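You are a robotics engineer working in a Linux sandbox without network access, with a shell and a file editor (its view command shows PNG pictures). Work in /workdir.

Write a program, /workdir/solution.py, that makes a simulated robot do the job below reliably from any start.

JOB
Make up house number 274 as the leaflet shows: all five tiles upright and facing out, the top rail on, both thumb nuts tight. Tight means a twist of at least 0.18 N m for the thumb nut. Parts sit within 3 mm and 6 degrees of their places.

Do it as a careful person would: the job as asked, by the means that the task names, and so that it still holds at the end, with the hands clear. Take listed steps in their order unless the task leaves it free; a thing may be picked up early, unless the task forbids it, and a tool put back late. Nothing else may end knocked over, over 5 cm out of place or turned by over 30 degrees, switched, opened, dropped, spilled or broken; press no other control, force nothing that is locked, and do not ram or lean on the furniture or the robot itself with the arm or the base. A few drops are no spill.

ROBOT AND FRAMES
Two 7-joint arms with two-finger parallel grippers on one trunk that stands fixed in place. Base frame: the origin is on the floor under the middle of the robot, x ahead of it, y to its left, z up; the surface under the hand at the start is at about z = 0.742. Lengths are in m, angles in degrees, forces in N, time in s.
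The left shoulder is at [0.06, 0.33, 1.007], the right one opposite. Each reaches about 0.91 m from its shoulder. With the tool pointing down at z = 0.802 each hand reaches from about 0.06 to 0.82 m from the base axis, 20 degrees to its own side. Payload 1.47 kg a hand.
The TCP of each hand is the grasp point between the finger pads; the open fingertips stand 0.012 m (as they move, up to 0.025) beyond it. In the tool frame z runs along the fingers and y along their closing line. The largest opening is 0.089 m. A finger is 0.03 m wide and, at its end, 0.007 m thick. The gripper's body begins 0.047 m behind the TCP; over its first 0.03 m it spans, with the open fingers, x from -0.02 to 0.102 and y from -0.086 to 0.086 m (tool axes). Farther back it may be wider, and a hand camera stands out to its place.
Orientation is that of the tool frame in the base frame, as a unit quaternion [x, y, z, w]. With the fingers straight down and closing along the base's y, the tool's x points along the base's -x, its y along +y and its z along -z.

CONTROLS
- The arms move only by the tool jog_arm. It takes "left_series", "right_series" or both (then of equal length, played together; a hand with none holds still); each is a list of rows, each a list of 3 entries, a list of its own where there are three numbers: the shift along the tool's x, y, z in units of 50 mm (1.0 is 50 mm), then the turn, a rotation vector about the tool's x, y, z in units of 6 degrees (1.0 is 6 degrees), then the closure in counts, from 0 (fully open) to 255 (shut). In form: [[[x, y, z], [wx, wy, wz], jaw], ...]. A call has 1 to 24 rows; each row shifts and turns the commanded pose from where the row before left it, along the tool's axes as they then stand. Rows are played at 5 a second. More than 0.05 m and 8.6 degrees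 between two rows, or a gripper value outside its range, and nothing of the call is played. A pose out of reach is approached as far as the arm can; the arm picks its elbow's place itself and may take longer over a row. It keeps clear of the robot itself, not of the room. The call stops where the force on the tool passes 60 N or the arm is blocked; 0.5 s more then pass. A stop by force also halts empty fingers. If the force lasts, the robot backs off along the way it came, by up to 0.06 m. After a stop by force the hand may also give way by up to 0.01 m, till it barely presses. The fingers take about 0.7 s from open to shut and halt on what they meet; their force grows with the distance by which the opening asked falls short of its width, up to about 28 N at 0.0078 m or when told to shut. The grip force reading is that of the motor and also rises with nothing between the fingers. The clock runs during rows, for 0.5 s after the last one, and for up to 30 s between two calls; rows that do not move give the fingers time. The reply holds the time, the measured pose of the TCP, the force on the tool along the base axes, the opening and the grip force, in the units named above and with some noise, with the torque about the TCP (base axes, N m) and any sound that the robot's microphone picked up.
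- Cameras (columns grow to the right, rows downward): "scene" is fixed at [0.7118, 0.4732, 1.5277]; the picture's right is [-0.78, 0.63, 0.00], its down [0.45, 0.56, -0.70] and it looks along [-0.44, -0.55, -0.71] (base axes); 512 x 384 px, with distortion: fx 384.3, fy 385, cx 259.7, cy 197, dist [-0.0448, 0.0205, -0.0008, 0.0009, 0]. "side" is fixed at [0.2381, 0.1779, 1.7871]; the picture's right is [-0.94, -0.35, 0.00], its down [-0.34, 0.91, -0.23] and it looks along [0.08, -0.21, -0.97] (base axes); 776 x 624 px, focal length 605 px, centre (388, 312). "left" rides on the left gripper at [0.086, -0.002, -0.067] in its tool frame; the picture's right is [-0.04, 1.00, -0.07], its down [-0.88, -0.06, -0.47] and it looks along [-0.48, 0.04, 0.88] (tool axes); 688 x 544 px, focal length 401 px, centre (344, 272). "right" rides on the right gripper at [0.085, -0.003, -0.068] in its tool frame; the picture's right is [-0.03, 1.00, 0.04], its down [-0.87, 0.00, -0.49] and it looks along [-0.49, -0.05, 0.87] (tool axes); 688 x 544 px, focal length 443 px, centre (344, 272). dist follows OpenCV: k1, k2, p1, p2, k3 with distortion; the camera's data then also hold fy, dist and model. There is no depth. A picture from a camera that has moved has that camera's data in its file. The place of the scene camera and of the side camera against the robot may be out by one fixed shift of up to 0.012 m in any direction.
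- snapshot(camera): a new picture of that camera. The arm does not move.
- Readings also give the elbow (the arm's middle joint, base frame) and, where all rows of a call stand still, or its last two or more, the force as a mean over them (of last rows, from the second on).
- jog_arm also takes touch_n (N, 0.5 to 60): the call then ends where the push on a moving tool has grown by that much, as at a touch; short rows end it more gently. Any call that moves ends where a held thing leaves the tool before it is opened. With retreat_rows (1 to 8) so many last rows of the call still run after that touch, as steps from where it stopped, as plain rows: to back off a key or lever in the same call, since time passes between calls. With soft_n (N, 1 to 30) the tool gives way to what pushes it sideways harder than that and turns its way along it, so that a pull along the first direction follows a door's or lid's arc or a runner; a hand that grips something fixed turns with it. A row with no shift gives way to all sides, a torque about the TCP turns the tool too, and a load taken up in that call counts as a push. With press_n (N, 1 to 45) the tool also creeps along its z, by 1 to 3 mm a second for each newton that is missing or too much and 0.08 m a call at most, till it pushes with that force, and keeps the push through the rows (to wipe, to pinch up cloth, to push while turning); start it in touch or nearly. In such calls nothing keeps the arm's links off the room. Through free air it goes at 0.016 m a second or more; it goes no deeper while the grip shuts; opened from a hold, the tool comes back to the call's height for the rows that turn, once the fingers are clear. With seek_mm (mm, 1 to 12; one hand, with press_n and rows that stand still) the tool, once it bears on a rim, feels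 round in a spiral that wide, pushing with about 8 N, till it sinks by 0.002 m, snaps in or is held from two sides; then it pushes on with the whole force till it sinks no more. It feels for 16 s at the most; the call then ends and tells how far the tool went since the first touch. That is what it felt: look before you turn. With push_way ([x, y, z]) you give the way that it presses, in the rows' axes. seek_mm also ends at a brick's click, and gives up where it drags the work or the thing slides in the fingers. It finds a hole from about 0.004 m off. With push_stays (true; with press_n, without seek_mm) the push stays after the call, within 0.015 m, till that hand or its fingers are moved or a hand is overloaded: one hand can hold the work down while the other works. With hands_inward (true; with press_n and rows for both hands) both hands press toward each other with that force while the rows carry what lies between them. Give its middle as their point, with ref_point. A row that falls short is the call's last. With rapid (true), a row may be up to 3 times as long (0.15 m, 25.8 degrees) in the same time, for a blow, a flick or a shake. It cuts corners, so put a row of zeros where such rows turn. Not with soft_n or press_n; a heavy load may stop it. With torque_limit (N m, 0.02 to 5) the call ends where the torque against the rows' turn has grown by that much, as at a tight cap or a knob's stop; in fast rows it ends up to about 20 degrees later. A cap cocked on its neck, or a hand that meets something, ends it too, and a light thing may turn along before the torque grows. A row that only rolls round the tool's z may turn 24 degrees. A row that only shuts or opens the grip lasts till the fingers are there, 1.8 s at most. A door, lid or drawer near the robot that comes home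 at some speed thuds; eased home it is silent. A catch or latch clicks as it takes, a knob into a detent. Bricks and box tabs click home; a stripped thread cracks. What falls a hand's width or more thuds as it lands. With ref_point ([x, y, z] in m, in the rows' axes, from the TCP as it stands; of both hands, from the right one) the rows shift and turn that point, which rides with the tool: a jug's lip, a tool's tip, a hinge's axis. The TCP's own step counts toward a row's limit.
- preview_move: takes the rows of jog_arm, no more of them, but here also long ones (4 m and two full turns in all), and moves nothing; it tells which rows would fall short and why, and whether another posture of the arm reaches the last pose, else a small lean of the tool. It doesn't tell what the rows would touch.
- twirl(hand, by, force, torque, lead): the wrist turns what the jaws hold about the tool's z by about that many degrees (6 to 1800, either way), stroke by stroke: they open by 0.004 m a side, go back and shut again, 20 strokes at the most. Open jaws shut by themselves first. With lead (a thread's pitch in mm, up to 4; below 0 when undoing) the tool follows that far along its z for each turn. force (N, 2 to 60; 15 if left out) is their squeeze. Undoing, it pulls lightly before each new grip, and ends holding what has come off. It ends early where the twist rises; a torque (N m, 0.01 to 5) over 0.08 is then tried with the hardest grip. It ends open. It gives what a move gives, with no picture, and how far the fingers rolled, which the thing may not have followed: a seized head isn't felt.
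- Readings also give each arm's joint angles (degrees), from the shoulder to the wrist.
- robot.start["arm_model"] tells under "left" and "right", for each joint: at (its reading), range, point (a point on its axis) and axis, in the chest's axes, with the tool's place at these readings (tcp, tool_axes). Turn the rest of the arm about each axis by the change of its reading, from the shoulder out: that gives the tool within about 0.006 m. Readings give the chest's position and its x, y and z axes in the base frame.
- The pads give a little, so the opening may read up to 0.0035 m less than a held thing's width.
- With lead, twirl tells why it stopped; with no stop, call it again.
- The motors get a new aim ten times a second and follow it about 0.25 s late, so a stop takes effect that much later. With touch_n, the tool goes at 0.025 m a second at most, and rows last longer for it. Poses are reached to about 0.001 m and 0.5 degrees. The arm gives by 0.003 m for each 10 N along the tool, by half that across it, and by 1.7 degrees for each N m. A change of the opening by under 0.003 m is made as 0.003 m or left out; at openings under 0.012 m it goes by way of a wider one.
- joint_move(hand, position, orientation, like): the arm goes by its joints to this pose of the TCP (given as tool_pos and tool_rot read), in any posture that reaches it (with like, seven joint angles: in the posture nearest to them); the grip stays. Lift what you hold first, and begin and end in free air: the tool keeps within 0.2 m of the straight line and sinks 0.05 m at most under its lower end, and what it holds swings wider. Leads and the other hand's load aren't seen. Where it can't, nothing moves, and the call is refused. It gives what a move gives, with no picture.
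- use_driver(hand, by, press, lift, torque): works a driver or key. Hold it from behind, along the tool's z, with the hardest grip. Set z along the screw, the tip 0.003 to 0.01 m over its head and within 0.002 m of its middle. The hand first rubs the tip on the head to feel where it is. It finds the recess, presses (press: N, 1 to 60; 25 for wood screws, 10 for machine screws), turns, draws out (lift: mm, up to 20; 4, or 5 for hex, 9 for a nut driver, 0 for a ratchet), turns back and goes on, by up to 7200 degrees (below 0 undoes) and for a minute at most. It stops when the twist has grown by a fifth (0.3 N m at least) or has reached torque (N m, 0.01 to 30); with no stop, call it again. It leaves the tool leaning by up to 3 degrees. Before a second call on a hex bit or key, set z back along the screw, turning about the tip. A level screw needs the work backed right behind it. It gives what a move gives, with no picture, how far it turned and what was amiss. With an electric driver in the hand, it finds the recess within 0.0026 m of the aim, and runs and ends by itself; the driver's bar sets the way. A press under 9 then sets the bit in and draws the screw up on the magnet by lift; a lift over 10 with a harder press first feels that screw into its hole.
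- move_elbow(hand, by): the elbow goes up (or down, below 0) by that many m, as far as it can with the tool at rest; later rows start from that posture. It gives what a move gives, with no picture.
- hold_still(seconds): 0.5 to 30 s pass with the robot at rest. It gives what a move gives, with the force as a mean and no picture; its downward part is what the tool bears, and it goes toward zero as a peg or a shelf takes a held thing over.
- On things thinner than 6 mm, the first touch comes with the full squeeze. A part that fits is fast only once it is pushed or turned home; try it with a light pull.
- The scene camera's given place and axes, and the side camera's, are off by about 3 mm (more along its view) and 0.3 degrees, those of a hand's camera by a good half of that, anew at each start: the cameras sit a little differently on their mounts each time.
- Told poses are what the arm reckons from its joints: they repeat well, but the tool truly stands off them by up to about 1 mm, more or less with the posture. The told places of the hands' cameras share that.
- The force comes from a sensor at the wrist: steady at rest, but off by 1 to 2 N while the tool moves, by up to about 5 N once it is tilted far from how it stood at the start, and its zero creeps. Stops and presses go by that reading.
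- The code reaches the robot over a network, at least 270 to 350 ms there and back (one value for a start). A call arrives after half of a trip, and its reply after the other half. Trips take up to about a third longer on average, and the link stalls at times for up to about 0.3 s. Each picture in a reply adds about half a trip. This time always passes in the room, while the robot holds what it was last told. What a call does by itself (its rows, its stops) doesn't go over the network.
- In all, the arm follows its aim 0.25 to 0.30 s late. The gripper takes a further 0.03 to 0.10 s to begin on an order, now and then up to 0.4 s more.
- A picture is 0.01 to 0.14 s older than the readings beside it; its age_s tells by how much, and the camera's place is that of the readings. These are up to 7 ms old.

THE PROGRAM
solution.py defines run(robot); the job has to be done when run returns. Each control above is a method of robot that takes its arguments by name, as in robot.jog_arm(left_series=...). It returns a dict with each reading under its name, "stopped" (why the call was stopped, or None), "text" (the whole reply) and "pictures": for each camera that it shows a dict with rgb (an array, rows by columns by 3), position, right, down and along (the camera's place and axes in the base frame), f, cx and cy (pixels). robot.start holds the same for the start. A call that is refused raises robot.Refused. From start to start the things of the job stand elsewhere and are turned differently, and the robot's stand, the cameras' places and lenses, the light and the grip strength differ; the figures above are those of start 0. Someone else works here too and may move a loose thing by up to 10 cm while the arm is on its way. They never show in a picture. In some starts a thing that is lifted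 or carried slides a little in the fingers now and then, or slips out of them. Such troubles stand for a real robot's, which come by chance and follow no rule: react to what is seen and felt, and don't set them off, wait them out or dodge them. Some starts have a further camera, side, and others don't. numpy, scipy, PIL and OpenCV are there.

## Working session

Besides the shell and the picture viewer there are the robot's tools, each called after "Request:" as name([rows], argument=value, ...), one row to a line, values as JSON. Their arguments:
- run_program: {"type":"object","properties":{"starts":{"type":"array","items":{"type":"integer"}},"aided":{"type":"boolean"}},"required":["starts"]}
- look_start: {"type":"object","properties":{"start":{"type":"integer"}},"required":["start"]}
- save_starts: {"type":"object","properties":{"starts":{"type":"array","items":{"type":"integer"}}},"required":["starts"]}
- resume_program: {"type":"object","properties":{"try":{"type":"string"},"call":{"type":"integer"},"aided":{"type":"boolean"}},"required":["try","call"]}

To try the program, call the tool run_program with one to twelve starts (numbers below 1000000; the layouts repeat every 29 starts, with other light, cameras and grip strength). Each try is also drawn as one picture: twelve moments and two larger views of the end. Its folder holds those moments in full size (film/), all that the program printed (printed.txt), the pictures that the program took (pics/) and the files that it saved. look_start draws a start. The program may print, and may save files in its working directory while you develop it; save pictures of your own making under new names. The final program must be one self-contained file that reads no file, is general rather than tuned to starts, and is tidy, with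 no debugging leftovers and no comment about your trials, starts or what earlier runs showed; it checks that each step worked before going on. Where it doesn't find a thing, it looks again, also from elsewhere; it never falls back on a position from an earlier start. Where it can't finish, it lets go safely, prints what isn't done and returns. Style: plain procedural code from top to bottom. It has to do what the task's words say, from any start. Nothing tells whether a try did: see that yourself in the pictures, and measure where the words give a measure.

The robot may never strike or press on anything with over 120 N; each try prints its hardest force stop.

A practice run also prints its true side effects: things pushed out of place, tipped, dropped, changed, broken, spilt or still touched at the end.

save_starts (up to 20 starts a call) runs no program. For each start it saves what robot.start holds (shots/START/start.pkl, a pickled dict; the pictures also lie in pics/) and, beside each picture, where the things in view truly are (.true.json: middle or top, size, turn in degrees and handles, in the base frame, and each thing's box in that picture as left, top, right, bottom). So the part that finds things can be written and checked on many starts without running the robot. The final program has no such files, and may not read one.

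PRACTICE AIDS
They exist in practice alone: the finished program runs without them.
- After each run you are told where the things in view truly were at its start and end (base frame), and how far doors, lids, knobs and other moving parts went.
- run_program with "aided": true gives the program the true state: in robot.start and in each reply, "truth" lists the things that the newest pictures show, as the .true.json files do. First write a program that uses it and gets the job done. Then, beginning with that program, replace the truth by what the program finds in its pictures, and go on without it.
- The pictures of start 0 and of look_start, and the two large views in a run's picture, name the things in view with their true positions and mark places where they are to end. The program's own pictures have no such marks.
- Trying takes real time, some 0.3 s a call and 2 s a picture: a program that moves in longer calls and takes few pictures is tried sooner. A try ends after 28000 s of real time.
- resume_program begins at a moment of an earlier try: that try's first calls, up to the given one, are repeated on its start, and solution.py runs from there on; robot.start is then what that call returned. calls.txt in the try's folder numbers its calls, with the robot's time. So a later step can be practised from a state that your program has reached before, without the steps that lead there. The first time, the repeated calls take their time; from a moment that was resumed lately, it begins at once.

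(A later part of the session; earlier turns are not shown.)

View /workdir/pics/m.png

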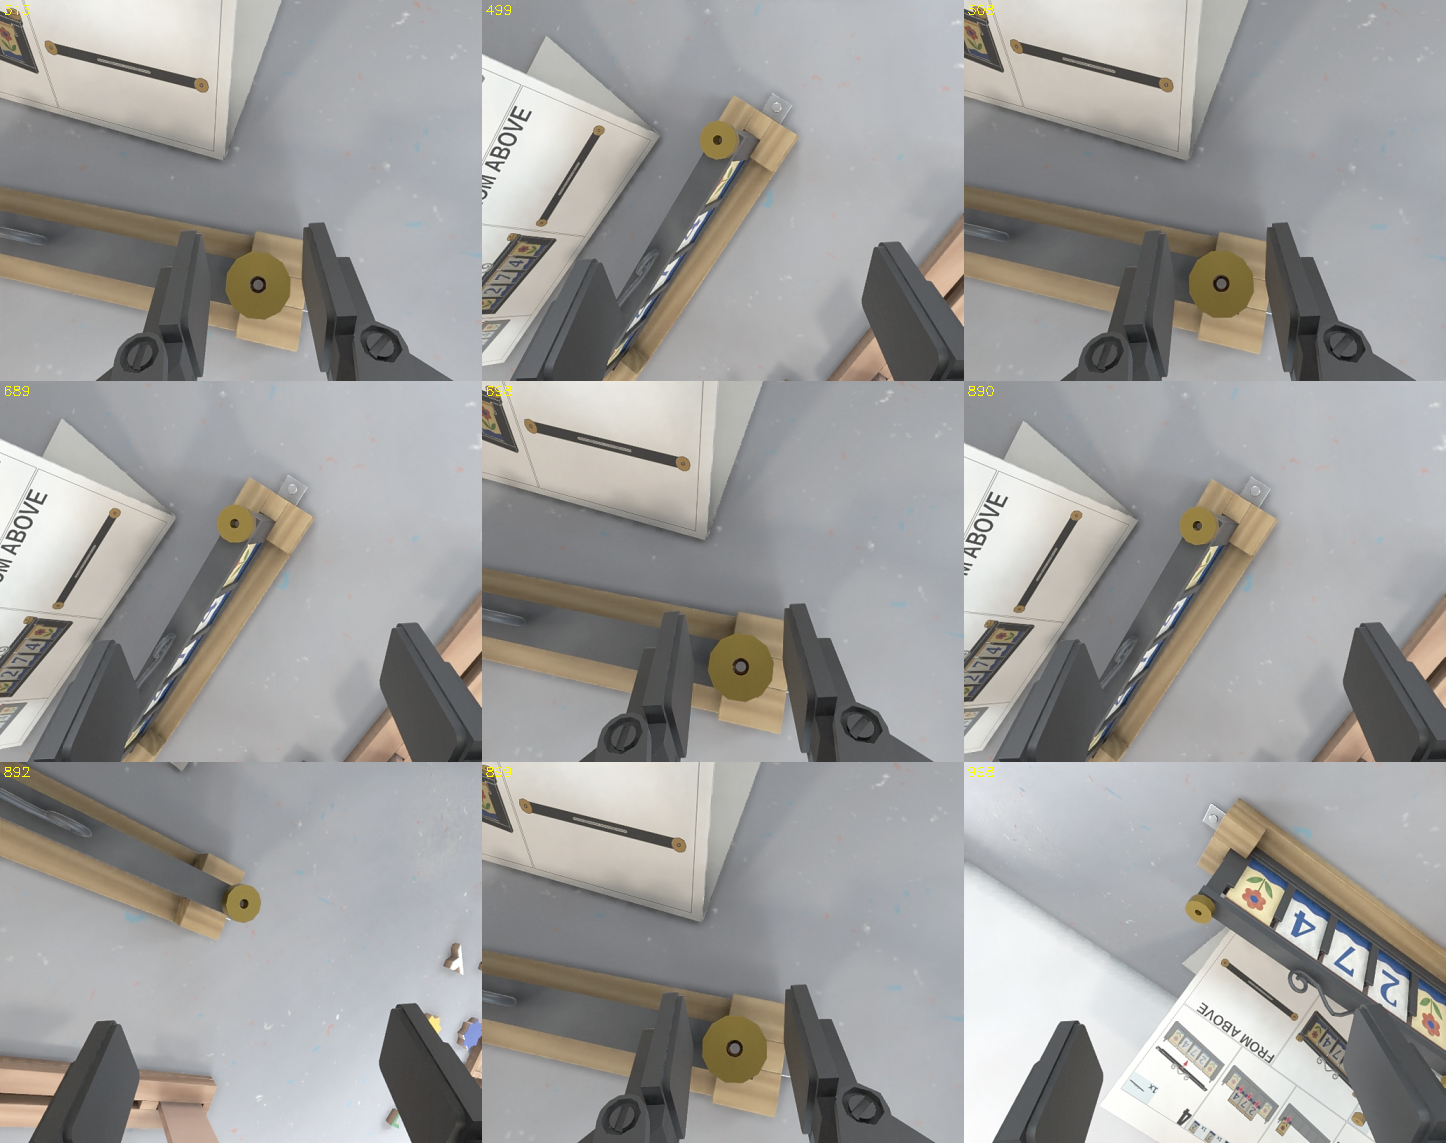

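```bash
cd /workdir && free -m && wc -l parts/* && cat dev/build.sh
```

```text
               total        used        free      shared  buff/cache   available
Mem:            3983         347        3515          13         343        3636
Swap:              0           0           0
   29 parts/00_head.py
   72 parts/10_geom.py
  196 parts/20_arm.py
  104 parts/30_shapes.py
  274 parts/40_vision.py
  124 parts/45_move.py
  199 parts/50_find.py
   38 parts/55_survey.py
   77 parts/57_read.py
  256 parts/60_plan.py
  174 parts/62_track.py
  269 parts/65_handle.py
   65 parts/70_job.py
 1877 total
#!/bin/bash
cd /workdir; cat parts/*.py $@ > solution.py
```

```bash
cd /workdir && cat parts/65_handle*
```

```text
# ---------------------------------------------------------------- handling a part

def holds(move):
    return -4.5 * MM < width(move["hand"]) - move["width"] < (3 if move["width"] > 0.01 else 2) * MM


def slipped(body):
    return carried(body) and not holds(body["move"])


def way_out(target):
    """The way up between the pads, with the tool at the target."""
    return unit(Z - target[2, 1] * target[:3, 1])


def reach_for(body, move):
    """Brings the open fingers round a resting body, looking on the way; tells whether they got there."""
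    hand = move["hand"]
    body["pose"] = move["start"]
    get_ready(hand, move["opening"])
    target = body["pose"] @ move["hold"]
    if not (travel(hand, aloft(hand, target, target[2, 3] + 0.055)) and still_there(body, [photo(hand)])):
        return False
    for rise in (0.033, 0):
        target = shifted(body["pose"] @ move["hold"], rise * way_out(target))
        glide(hand, target, 0.005, touch_n=6)
        if gap(tool(hand), target)[0] > 0.004 or not still_there(body, [photo(hand)], 0.25):
            return False
    settle(hand, body["pose"] @ move["hold"])
    return True


def meet(body, move):
    """Brings the open fingers round a body that the other hand holds out; tells whether they got there."""
    hand, giver = move["hand"], other(move["hand"])
    rig[hand]["opening"] = move["opening"]
    park(hand)
    if not travel(giver, move["start"] @ inverse(body["pose"]) @ tool(giver)):
        return False
    target = body["pose"] @ move["hold"]
    if travel(hand, target @ pose(-0.1 * Z)):
        glide(hand, target, 0.005, touch_n=6)
    return gap(tool(hand), target)[0] < 0.006


def take(body, move):
    """Takes hold of the body as the move says and gets it clear; tells whether the hand has it."""
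    hand, handed = move["hand"], carried(body)
    if not (meet if handed else reach_for)(body, move):
        return False
    set_jaws(hand, 0)
    if not holds(move):
        return False
    height = 0.075 if body.get("holder") is world["frame"] else 0.035
    off_centre = (inverse(tool(hand)) @ body["pose"] @ move["hold"])[1, 3]
    body.update(holder=None, move=squared(move) if move["goal"] is None else move)
    body["pose"] = shifted(body["pose"], -off_centre * tool(hand)[:3, 1]) @ move["hold"] @ inverse(body["move"]["hold"])
    rig[hand]["held"] = body
    if handed:
        let_go(other(hand), -tool(other(hand))[:3, 2])
        park(other(hand))
    else:
        lift(hand, height, 0.009)
    return holds(move)


def let_go(hand, way=None):
    rig[hand]["held"] = None
    set_jaws(hand, rig[hand]["opening"] or max(width(hand) + 7 * MM, 14 * MM))
    glide(hand, shifted(aim(hand), 0.04 * way_out(aim(hand)) if way is None else 0.08 * way), 0.012)


def over(body, move, rise):
    """The tool's pose that brings the held body straight above its goal."""
    return shifted(move["goal"] @ inverse(body["pose"]) @ tool(move["hand"]), rise * Z)


def line_up(body, move, rise):
    """Brings the held body's foot exactly above its goal. A tile is seen only edge on, so it is not refitted."""
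    hand, is_tile = move["hand"], body["shape"] is TILE
    if not is_tile:
        see_in_hand(body, move, photo(hand))
    settle(hand, over(body, move, rise), apply(inverse(tool(hand)) @ body["pose"], -40 * MM * Z * is_tile))
    return holds(move)


def above_goal(body, move):
    return body["pose"][2, 3] - move["goal"][2, 3]


def sink(body, move, rise, stride, touch):
    """Lowers the held body till it is rise above its goal or touches; returns how high it is then."""
    glide(move["hand"], shifted(aim(move["hand"]), (rise - above_goal(body, move)) * Z), stride, touch_n=touch)
    return above_goal(body, move)


def feel_in(body, move, rim):
    """Lowers the held body past a rim, giving way to the chamfers, at its goal or at places just round it."""
    hand = move["hand"]
    for along, across in ((0, 0), (3, 0), (-3, 0), (0, 2), (0, -2)):
        probe = dict(move, goal=move["goal"] @ pose(np.array([along, across, 0]) * MM))
        if not line_up(body, probe, rim + 0.008):
            return False
        if sink(body, move, rim - 0.012, 0.002, 4) > rim - 0.009:
            press_down(hand, 7, [aim(hand)] * 8, soft_n=1.5)
        height = above_goal(body, move)
        if height < rim - 0.005:
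            return True
        lift(hand, 0.018, 0.006)
        if height > rim + 0.003:
            break
    return False


def set_tile(tile, move):
    """Lowers a held tile into a bay of the frame or a slot of a holder; returns where it rests, or None."""
    hand, seat, base = move["hand"], move["goal"], base_under(move["goal"])
    rim = (BAY_RIM - BAY_FLOOR if base is world["frame"] else SLOT_RIM - SLOT_FLOOR) * MM * world["scale"]
    if not (travel(hand, over(tile, move, rim + 0.04)) and line_up(tile, move, rim + 0.02)):
        return None
    seen = dict(base)
    refine(seen, [photo(hand)], spread(*(1.5 * np.abs(move["hold"][:2, 1])), 0.3, 0, 0, 0.05), everything(base))
    if not feel_in(tile, dict(move, goal=seen["pose"] @ inverse(base["pose"]) @ seat), rim):
        return None
    sink(tile, move, move["drop"], 0.005, 6)
    tile["holder"] = base
    return seat


def set_on_table(body, move):
    arrived = travel(move["hand"], over(body, move, 0.035)) and line_up(body, move, 0.02)
    return move["goal"] if arrived and sink(body, move, -0.02, 0.002, 3) < 0.008 else None


def set_aside(body, move):
    return (set_tile if body["shape"] is TILE and move["goal"][2, 2] > 0.9 else set_on_table)(body, move)


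def set_rail(rail, move):
    """Lowers the held rail over both studs and presses it down on the posts."""
    hand, tips = move["hand"], (STUD_TOP - POST_TOP) * MM * world["scale"]
    arrived = travel(hand, over(rail, move, tips + 0.022)) and line_up(rail, move, tips + 0.016)
    if not (arrived and feel_in(rail, move, tips)):
        return None
    press_down(hand, 8, [aim(hand)] * 12, soft_n=2)
    if above_goal(rail, move) < 0.004:
        return move["goal"]
    glide(hand, shifted(aim(hand), 0.04 * Z), 0.003, soft_n=2)
    return None


def set_nut(nut, move):
    """Sets the held nut on its stud and turns it till a light pull shows that the thread has taken."""
    hand, rail = move["hand"], of_shape(RAIL)[0]
    tip = (STUD_TOP - POST_TOP + RAIL_LIP - RAIL_TOP) * MM * world["scale"]
    views = []
    for aside in (-15, 15):
        if not travel(hand, move["goal"] @ pose(np.array([-40, aside, 32]) * MM) @ move["hold"]):
            return None
        views.append(photo(hand))
    seat = inverse(rail["pose"]) @ move["goal"]
    still_there(rail, views)
    move = dict(move, goal=rail["pose"] @ seat)
    for attempt in range(3):
        if not (travel(hand, over(nut, move, tip + 0.015)) and line_up(nut, move, tip + 0.004)):
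            return None
        free = reading(hand, "contact_force")[2]
        missed = sink(nut, move, tip - 0.005, 0.001, 3) > tip - 0.0018 or attempt
        press_down(hand, 5, [aim(hand)] * 4, **({"seek_mm": 3 + attempt} if missed else {"soft_n": 2}))
        first_turn = [spun(aim(hand), nut["pose"][:3, 3], -angle) for angle in range(5, 61, 5)]
        press_down(hand, 4, first_turn, torque_limit=0.25)
        held_back = glide(hand, shifted(aim(hand), 0.013 * Z), 0.001, touch_n=7)
        if (held_back or reading(hand, "contact_force")[2] < free - 2) and holds(move):
            sink(nut, move, tip - 0.008, 0.001, 5)
            return shifted(move["goal"], (tip - 0.002) * Z)
    return None


def deliver(body, move, set_down):
    """Sets the held body down and lets go of it. If it won't go in, the other hand looks at how it is held."""
    for attempt in range(4):
        if attempt and holds(move):
            show(body, move)
        rest = set_down(body, move) if holds(move) else None
        if rest is not None:
            let_go(move["hand"])
            body["pose"] = rest
            return True
    return False


def put_down(body, move):
    """Sets the held body down at the easiest free place."""
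    options = [easiest(body, move, place) for place in stopovers(body)]
    _, place, _ = min(options, key=lambda option: option[0], default=(np.inf, None, 0))
    return place is not None and deliver(body, dict(move, goal=place, drop=0), set_aside)


def bring(body, seat, set_in_place):
    """Takes a body to its seat, if need be by way of other places or the other hand, and anew after a mishap."""
    body["seat"] = seat
    for _ in range(16):
        if in_place(body, seat):
            return
        move = plan(body, seat)
        if move["cost"] == np.inf:
            raise RuntimeError("no hand can take it to its place")
        tipped, taken = body["shape"] is NUT and fallen(body), take(body, move)
        if taken and (move["goal"] is None or deliver(body, move, set_in_place if move["last"] else set_aside)):
            if tipped:
                find_again(body)
            continue
        body.setdefault("failed", []).append(move["index"])
        if slipped(body):
            print("A part slipped out of the fingers; looking for it.")
        if not taken:
            let_go(move["hand"])
        elif put_down(body, move):
            continue
        if slipped(body):
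            let_go(body["move"]["hand"])
        if not carried(body):
            find_again(body)
    raise RuntimeError("it does not go into its place")


def tighten(move, centre):
    """Turns a nut on in small steps till it resists firmly; returns the greatest twist that it bore at rest."""
    hand = move["hand"]
    torques = [torque_about(hand, centre)]
    set_jaws(hand, 0)
    for _ in range(min(move["angle"], 60) // 2):
        follow(hand, [spun(aim(hand), centre, -2)], bound=True)
        torques.append(torque_about(hand, centre))
        if min(torques[-2:]) - torques[0] > FIRM_TWIST:
            break
    set_jaws(hand, move["opening"])
    twists = torques - np.linspace(torques[0], torque_about(hand, centre), len(torques))
    return np.minimum(twists[:-1], twists[1:]).max()


def run_down(nut, seat):
    """Turns a started nut stroke by stroke till it seats, and tightens it; returns the twist that it bore."""
    move = plan_strokes(nut, nut["pose"][2, 3] - seat[2, 3] - 0.002)
    hand, twists, seated = move["hand"], [0], False
    if reach_for(nut, move):
        centre = nut["pose"][:3, 3]
        glide(hand, shifted(aim(hand), (seat[2, 3] + 0.002 - centre[2]) * Z), 0.003, touch_n=6)
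        rapid = bool(angle_between(move["hold"][:3, 2], -Z) < 15)
        step = 15 if rapid else 7.5
        stroke = [spun(aim(hand), centre, -angle) for angle in np.arange(0, move["angle"] + 1, step)]
        for _ in range(3200 // move["angle"] + 8):
            if seated:
                twists.append(tighten(move, centre))
                seated = twists[-1] > LEAST_TWIST / 2
            else:
                rig[hand]["opening"] = 0
                seated = follow(hand, [aim(hand)] + stroke[1:], bound=True, torque_limit=FIRM_TWIST, rapid=rapid)
                if not holds(move):
                    break
                set_jaws(hand, move["opening"])
            back = stroke[int(gap(aim(hand), stroke[0])[1] / step - 0.01)::-1]
            if twists[-1] > LEAST_TWIST or len(twists) > 6 or follow(hand, back, rapid=rapid):
                break
        nut["pose"] = shifted(nut["pose"], (seat[2, 3] - centre[2]) * Z)
    let_go(hand)
    return twists[-1]
```

```bash
cd /workdir && cat parts/70_job* && cat dev/x_log.py dev/x_1.py
```

```text
# ---------------------------------------------------------------- the steps of the leaflet

def fit_part(body, seat, set_in_place):
    for _ in range(4):
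        bring(body, seat, set_in_place)
        if is_home(body, seat):
            return
        find_again(body)
    raise RuntimeError("it is not seen to sit in its place")


def fit_tile(index):
    tiles = [tile for tile in of_shape(TILE)
             if tile.get("face") == NUMBER[index] and tile["holder"] is not world["frame"]]
    fit_part(min(tiles, key=lambda tile: plan(tile, bay(index))["cost"]), bay(index), set_tile)


def fit_rail(index):
    rail = of_shape(RAIL)[index]
    if not still_there(rail, [look_at(rail["pose"][:3, 3], Z, 0.3)], 0.5):
        find_again(rail)
    fit_part(rail, on_part(world["frame"], 0, 0, POST_TOP - RAIL_LIP), set_rail)


def fit_nut(index):
    stud = on_part(world["frame"], STUDS[index], 0, POST_TOP)
    loose = [nut for nut in of_shape(NUT) if nut["pose"][2, 3] < world["table"] + 0.05]
    nut = min(loose, key=lambda item: gap(item["pose"], stud)[0])
    for _ in range(4):
        seat = min((on_part(of_shape(RAIL)[0], x, 0, RAIL_TOP) for x in STUDS), key=lambda end: gap(end, stud)[0])
        bring(nut, seat, set_nut)
        if run_down(nut, seat) > LEAST_TWIST and is_home(nut, seat):
            return
        find_again(nut)
    raise RuntimeError("it does not come tight")


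def clear_away():
    """Sets down what a hand still holds and takes both hands away from the work."""
    for hand in HANDS:
        held = rig[hand]["held"]
        if held:
            for place in table_places(held)[:1]:
                travel(hand, shifted(tool(hand), place[:3, 3] + 0.12 * Z - held["pose"][:3, 3]))
            glide(hand, shifted(aim(hand), (world["table"] - held["pose"][2, 3]) * Z), 0.005, touch_n=4)
            let_go(hand)
    for hand in HANDS:
        park(hand)


def run(robot):
    set_up(robot)
    steps = [("the left sprig tile", fit_tile, 0), ("the right sprig tile", fit_tile, 4),
             ("tile 2", fit_tile, 1), ("tile 7", fit_tile, 2), ("tile 4", fit_tile, 3), ("the top rail", fit_rail, 0),
             ("the left thumb nut", fit_nut, 0), ("the right thumb nut", fit_nut, 1)]
    done = 0
    try:
        read_tiles(survey())
        for _, fit, index in steps:
            fit(index)
            done += 1
        print("Done: the five tiles and the rail are in place, and both nuts are tight.")
    except RuntimeError as trouble:
        print(f"Not done: {', '.join(step[0] for step in steps[done:])}. Stopped at the first of these: {trouble}.")
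    clear_away()
import time as _time
_logf = open("log.txt", "w")
_depth = [0]
_t0 = _time.time()
_n = [0]
_beat = [_time.process_time()]
_LIMIT = [1500]
def _watch():
    import os, sys, faulthandler
    for _ in range(100000):
        _ev.wait(2)
        if _time.process_time() - _beat[0] > 240 or _time.time() - _t0 > _LIMIT[0]:
            _logf.write("WATCHDOG\n"); _logf.flush(); faulthandler.dump_traceback(_logf); os._exit(3)
import threading as _th
_ev = _th.Event()
_th.Thread(target=_watch, daemon=True).start()
def _fmt(v):
    if isinstance(v, np.ndarray):
        if v.shape == (4, 4):
            R = v[:3, :3]
            up = R[:, 2] * (1 if R[2, 2] > 0 else -1)
            return "<%.1f %.1f %.1f y%.1f t%.1f@%d>" % (*(v[:3, 3] * 1000), heading(R[:, 0]), angle_between(up, Z), heading(R[:, 2]))
        return str(np.round(v, 4).tolist()) if v.size < 8 else "arr"
        if "shape" in v:
            n = [k for k in ("TILE", "HOLDER", "FRAME", "RAIL", "NUT", "EASEL") if globals()[k] is v["shape"]]
            return "%s%s%s%s" % (n[0] if n else "?", v.get("face", ""), _fmt(v["pose"]), " fit%.2f" % v["fit"] if "fit" in v else "")
        if "rgb" in v: return "view%s" % v.get("n", "")
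        return "{" + " ".join("%s=%s" % (k, _fmt(x)) for k, x in v.items()) + "}"
    if isinstance(v, (list, tuple)): return "[" + ", ".join(_fmt(x) for x in v[:6]) + ("..%d" % len(v) if len(v) > 6 else "") + "]"
    if isinstance(v, float): return "%.4g" % v
    if callable(v): return v.__name__
    return str(v)
def log(*a):
    _logf.write("%s%s\n" % (" " * _depth[0], " ".join(_fmt(x) for x in a))); _logf.flush()
def _wrap(name):
    f = globals()[name]
    def g(*a, **k):
        log(">" + name, *a, *([k] if k else []), "  [t%.0f r%.0f]" % (rig["readings"]["time_s"], _time.time() - _t0)); _depth[0] += 1
        try: r = f(*a, **k)
        finally: _depth[0] -= 1
        log("<" + name, r, *[x for x in a if isinstance(x, dict) and "shape" in x])
        return r
    globals()[name] = g
_call = call
def call(control, **k):
    _beat[0] = _time.process_time()
    try: r = _call(control, **k)
    except Exception as e:
        _n[0] += 1; log("#%d" % _n[0], control, "REFUSED", str(e)[:200]); raise
    _n[0] += 1
    h = k.get("hand") or k.get("camera") or ("left" if "left_series" in k else "right")
    o = {a: (len(b) if "series" in a else b) for a, b in k.items()}
    if "left_tool_pos" in r:
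        extra = [l for l in r["text"].split("\n") if not l.startswith(("left_", "right_", "time_s", "chest", "left joints allow", "right joints allow"))]
        log("#%d" % _n[0], control, o, tool(h), "w%.1f" % (width(h) * 1000), "F", np.round(reading(h, "contact_force"), 1), "T", np.round(reading(h, "ft_torque"), 3), "q", np.round(reading(h, "joint angles")).astype(int), "|".join(extra)[:400])
    else: log("#%d" % _n[0], control, o, r["text"][:300] if control != "snapshot" else "")
    return r
_photo = photo
_meta = {}
def photo(hand):
    import pickle, copy
    v = _photo(hand); v["n"] = _n[0]
    names = {id(globals()[k]): k for k in ("TILE", "HOLDER", "FRAME", "RAIL", "NUT", "EASEL")}
    idx = {id(b): i for i, b in enumerate(world["things"])}
    _meta[_n[0]] = dict(hand=hand, opening=v["opening"], scale=world["scale"], table=world["table"], trims={h: rig[h]["trim"] for h in HANDS}, mounts={h: rig[h]["mount"] for h in HANDS},
        held={h: idx.get(id(rig[h]["held"])) for h in HANDS}, asked={h: rig[h]["opening"] for h in HANDS},
        things=[{k: (names[id(x)] if k == "shape" else idx.get(id(x)) if k == "holder" else copy.deepcopy(x)) for k, x in b.items()} for b in world["things"]])
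    pickle.dump(_meta, open("meta.pkl", "wb"))
    return v
for _name in "survey find_frame find_holders find_rails find_nuts find_leaflet look_at travel read_tiles plan plan_strokes take reach_for find_again set_tile set_rail set_nut set_on_table run_down fit_tile fit_rail fit_nut line_up still_there see_in_hand see_seat sink show deliver likeliest_place inspect meet put_down is_home tighten push_home check_work".split():
    if _name in globals(): _wrap(_name)
cv2.setNumThreads(1)
_LIMIT[0] = 4500
```

```bash
cd /workdir && ls runs/036_start1012 && sed -n 300,345p runs/036_start1012/calls.txt | cut -c1-220; cat parts/00_head.py parts/20_arm.py
```

```text
calls.txt
film
film.png
pics
printed.txt
solution.py
300 730.9 s jog_arm
301 733.6 s jog_arm
302 735.4 s jog_arm
303 739.5 s jog_arm
304 743.5 s jog_arm
305 745.1 s jog_arm
306 746.5 s jog_arm
307 748.3 s jog_arm
308 752.2 s jog_arm
309 752.6 s snapshot
310 754.8 s jog_arm
311 755.2 s snapshot
312 757.8 s jog_arm
313 758.1 s snapshot
314 759.4 s jog_arm
315 760.6 s jog_arm
316 761.9 s jog_arm
317 765.4 s jog_arm
318 766.9 s jog_arm
319 769.8 s jog_arm
320 771.2 s jog_arm
321 772.4 s jog_arm
322 773.5 s jog_arm
323 774.6 s jog_arm
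324 775.8 s jog_arm
325 776.9 s jog_arm
326 778.0 s jog_arm
327 779.2 s jog_arm
328 780.4 s jog_arm
329 781.4 s jog_arm
330 782.5 s jog_arm
331 783.6 s jog_arm
332 784.7 s jog_arm
333 785.9 s jog_arm
334 787.0 s jog_arm
335 788.1 s jog_arm
336 789.3 s jog_arm
337 790.4 s jog_arm
338 791.6 s jog_arm
339 792.8 s jog_arm
340 794.0 s jog_arm
341 795.1 s jog_arm
342 796.6 s jog_arm
343 798.9 s jog_arm
344 802.7 s jog_arm
345 804.1 s jog_arm
"""Makes up house number 274: five tiles into the frame, the top rail on, two thumb nuts tight."""
import contextlib
import itertools

import cv2
import numpy as np
from scipy.sparse.csgraph import shortest_path
from scipy.spatial import cKDTree
from scipy.spatial.transform import Rotation

NUMBER = ("sprig", "2", "7", "4", "sprig")
HANDS = ("left", "right")
X, Y, Z = np.eye(3)
DOWN = np.diag([1.0, -1.0, -1.0])
OPEN = 0.0889
MM = 0.001
TABLE = 0.742
FOREARM_KINK = 12.5
EASY_POSTURE = [-20, -42, 0, 126, 0, 95, 0]
# Twists (N m): the one aimed at, and the least that is taken as tight where the pads slip before it.
FIRM_TWIST, LEAST_TWIST = 0.27, 0.21
OVERVIEW_SHIFTS = ((0, 0, 0), (-0.05, -0.09, 0.02), (-0.02, 0.09, 0))

# The link to the robot, its newest readings and what is known about its arms and cameras.
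rig = {}
# What has been found on the table.
world = {}


# ---------------------------------------------------------------- arms

def set_up(robot):
    start = robot.start
    rig.clear()
    rig.update(robot=robot, readings=start)
    world.clear()
    world.update(scale=1.0, table=TABLE, things=[])
    for hand in HANDS:
        model = start["arm_model"][hand]
        joints = np.array(model["point"])
        to_tool = model["tcp"] - joints[5]
        rig[hand] = {
            "shoulder": joints[1] + start["chest position"],
            "upper": norm(joints[3] - joints[1]),
            "fore": norm(joints[5] - joints[3]),
            "offset": norm(np.cross(to_tool, model["axis"][6])),
            "length": abs(to_tool @ model["axis"][6]),
            "mount": inverse(tool(hand)) @ camera_pose(start["pictures"][hand]),
            "trim": np.eye(4),
            "aim": tool(hand),
            "opening": OPEN,
            "held": None,
        }


def call(control, **arguments):
    reply = getattr(rig["robot"], control)(**arguments)
    if "left_tool_pos" in reply:
        before = {hand: tool(hand) for hand in HANDS}
        rig["readings"] = reply
        for hand in HANDS:
            if rig[hand]["held"]:
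                rig[hand]["held"]["pose"] = tool(hand) @ inverse(before[hand]) @ rig[hand]["held"]["pose"]
    return reply


def reading(hand, name):
    return np.array(rig["readings"][f"{hand}_{name}"])


def tool(hand):
    return pose(reading(hand, "tool_pos"), Rotation.from_quat(reading(hand, "tool_rot")).as_matrix())


def width(hand):
    return float(reading(hand, "grip_width"))


def other(hand):
    return HANDS[1 - HANDS.index(hand)]


def aim(hand):
    """The commanded pose: rows go on from it, and a free tool stands within a millimetre of it."""
    return rig[hand]["aim"]


def series(hand, poses):
    """The rows that lead the tool through the poses."""
    closure = int(np.clip(round(255 * (1 - rig[hand]["opening"] / OPEN)), 0, 255))
    steps = [inverse(start) @ end for start, end in zip([aim(hand), *poses], poses)]
    return {f"{hand}_series": [[(step[:3, 3] / 0.05).tolist(), (np.degrees(rotvec(step[:3, :3])) / 6).tolist(), closure]
                               for step in steps]}


def follow(hand, poses, bound=False, **options):
    """Leads the tool through the poses; returns why it was stopped, or None.

    A tool that is bound by what it grips may stand well off the commanded pose; a free one has then fallen short.
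    """
    for first in range(0, len(poses), 24):
        part = poses[first:first + 24]
        try:
            stopped = call("jog_arm", **series(hand, part), **options)["stopped"]
        except rig["robot"].Refused as refusal:
            return f"refused: {refusal}"
        as_asked = not stopped and "press_n" not in options and (bound or within(part[-1], tool(hand), 2.5 * MM, 1))
        rig[hand]["aim"] = part[-1] if as_asked else tool(hand)
        if stopped:
            return stopped
    return None


def change_posture(control, hand, **arguments):
    with contextlib.suppress(rig["robot"].Refused):
        call(control, hand=hand, **arguments)
    if not within(aim(hand), tool(hand), 2.5 * MM, 1):
        rig[hand]["aim"] = tool(hand)


def glide(hand, target, stride=0.02, **options):
    """A short straight move."""
    start = aim(hand)
    step = inverse(start) @ target
    count = int(max(np.divide(gap(start, target), (stride, 6)))) + 1
    return follow(hand, [start @ pose(t * step[:3, 3], turn(t * rotvec(step[:3, :3])))
                         for t in np.arange(1, count + 1) / count], **options)


def lift(hand, by, stride=0.02):
    return glide(hand, shifted(aim(hand), by * Z), stride)


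def settle(hand, target, spot=np.zeros(3)):
    """Goes the last millimetres to the target, so that above all the spot (tool axes) is in its place."""
    if gap(tool(hand), target)[1] > 0.4:
        glide(hand, target, 0.008)
    shift = apply(target, spot) - apply(tool(hand), spot)
    if norm(shift * [1, 1, 0.5]) > 0.4 * MM:
        glide(hand, pose(tool(hand)[:3, 3] + shift, aim(hand)[:3, :3]), 0.008)


def press_down(hand, force, poses, **options):
    return follow(hand, poses, press_n=force, push_way=(-aim(hand)[2, :3]).tolist(), **options)


def set_jaws(hand, opening):
    rig[hand]["opening"] = min(opening, OPEN)
    follow(hand, [aim(hand)] * 2, bound=True)


def torque_about(hand, point):
    """The torque on the tool about the upright through a point."""
    return (reading(hand, "ft_torque") + np.cross(tool(hand)[:3, 3] - point, reading(hand, "contact_force")))[2]


def tip_reach(opening):
    """How far the fingertips stand beyond the TCP; they swing on links as they close."""
    return np.sqrt(0.055 ** 2 - (0.0355 - (OPEN - opening) / 2) ** 2) - 0.030


def wrist(hand, target):
    """The wrist joint's place from the shoulder, with the tool at the target."""
    axis = target[:3, 2]
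    root = target[:3, 3] - rig[hand]["length"] * axis - rig[hand]["shoulder"]
    return root - rig[hand]["offset"] * unit(root - axis * (root @ axis))


def slack(hand, target):
    """How much farther the arm could stretch."""
    return rig[hand]["upper"] + rig[hand]["fore"] - norm(wrist(hand, target))


def lean_and_yaw(hand, target, roll=0.0):
    """Splits an orientation; the yaw is counted so that the last joint stays within half a turn of roll."""
    lean = unit(np.cross(-Z, target[:3, 2])) * np.radians(angle_between(-Z, target[:3, 2]))
    middle = heading(wrist(hand, target)) + roll
    return lean, middle + wrapped(heading(turn(-lean) @ target[:3, 0]) - middle)


def wrist_bend(hand, target):
    """How far the tool points below the line of the forearm, with the elbow up; near 0 the wrist may flip over."""
    joint, upper, fore = wrist(hand, target), rig[hand]["upper"], rig[hand]["fore"]
    dip = np.arccos((joint @ joint + fore ** 2 - upper ** 2) / (2 * norm(joint) * fore)) - np.arcsin(unit(joint)[2])
    return np.degrees(np.arctan2(-target[2, 2], target[:2, 2] @ unit(joint[:2])) - dip) - FOREARM_KINK


def strain(hand, target):
    """How awkward a pose is for the arm: 0 at ease, infinite out of reach."""
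    joint, spare = wrist(hand, target), slack(hand, target)
    apart = norm((target[:3, 3] - rig[other(hand)]["shoulder"])[:2])
    if spare < 0.008 or norm(joint[:2]) < 0.07 or norm(joint) < 0.15 or joint[0] < -0.02 or apart < 0.2:
        return np.inf
    roll = abs(lean_and_yaw(hand, target)[1] - heading(joint))
    excess = np.maximum([(0.07 - spare) / 0.03, (0.26 - norm(joint)) / 0.05, (roll - 100) / 35, (0.4 - apart) / 0.07,
                         (12 - wrist_bend(hand, target)) / 12], 0)
    return np.inf if roll > 155 else excess @ excess


def path(hand, targets, start=None):
    """Poses from the tool's present one through the targets, never across the last joint's stop."""
    roll = 0.0
    if start is None:
        start, roll = aim(hand), reading(hand, "joint angles")[6] * (1 if hand == "left" else -1)
    lean, yaw = lean_and_yaw(hand, start, roll)
    poses = []
    for target in targets:
        end_lean, end_yaw = lean_and_yaw(hand, target)
        shift = target[:3, 3] - start[:3, 3]
        count = int(max(norm(shift) / 0.04, np.hypot(np.degrees(norm(end_lean - lean)), end_yaw - yaw) / 7)) + 1
        for t in np.r_[np.arange(0.5, count) / count, 1]:
            rotation = turn(lean + t * (end_lean - lean)) @ pointing(yaw + t * (end_yaw - yaw))
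            poses.append(pose(start[:3, 3] + t * shift, rotation))
        start, lean, yaw = target, end_lean, end_yaw
    return poses


def raise_elbow(hand):
    """Brings the elbow back up if it has wandered to one side."""
    joint = wrist(hand, tool(hand))
    aside = (reading(hand, "elbow") - rig[hand]["shoulder"]) @ unit(np.cross(Z, joint))
    if abs(aside) > 0.09:
        change_posture("move_elbow", hand, by=0.2)
```

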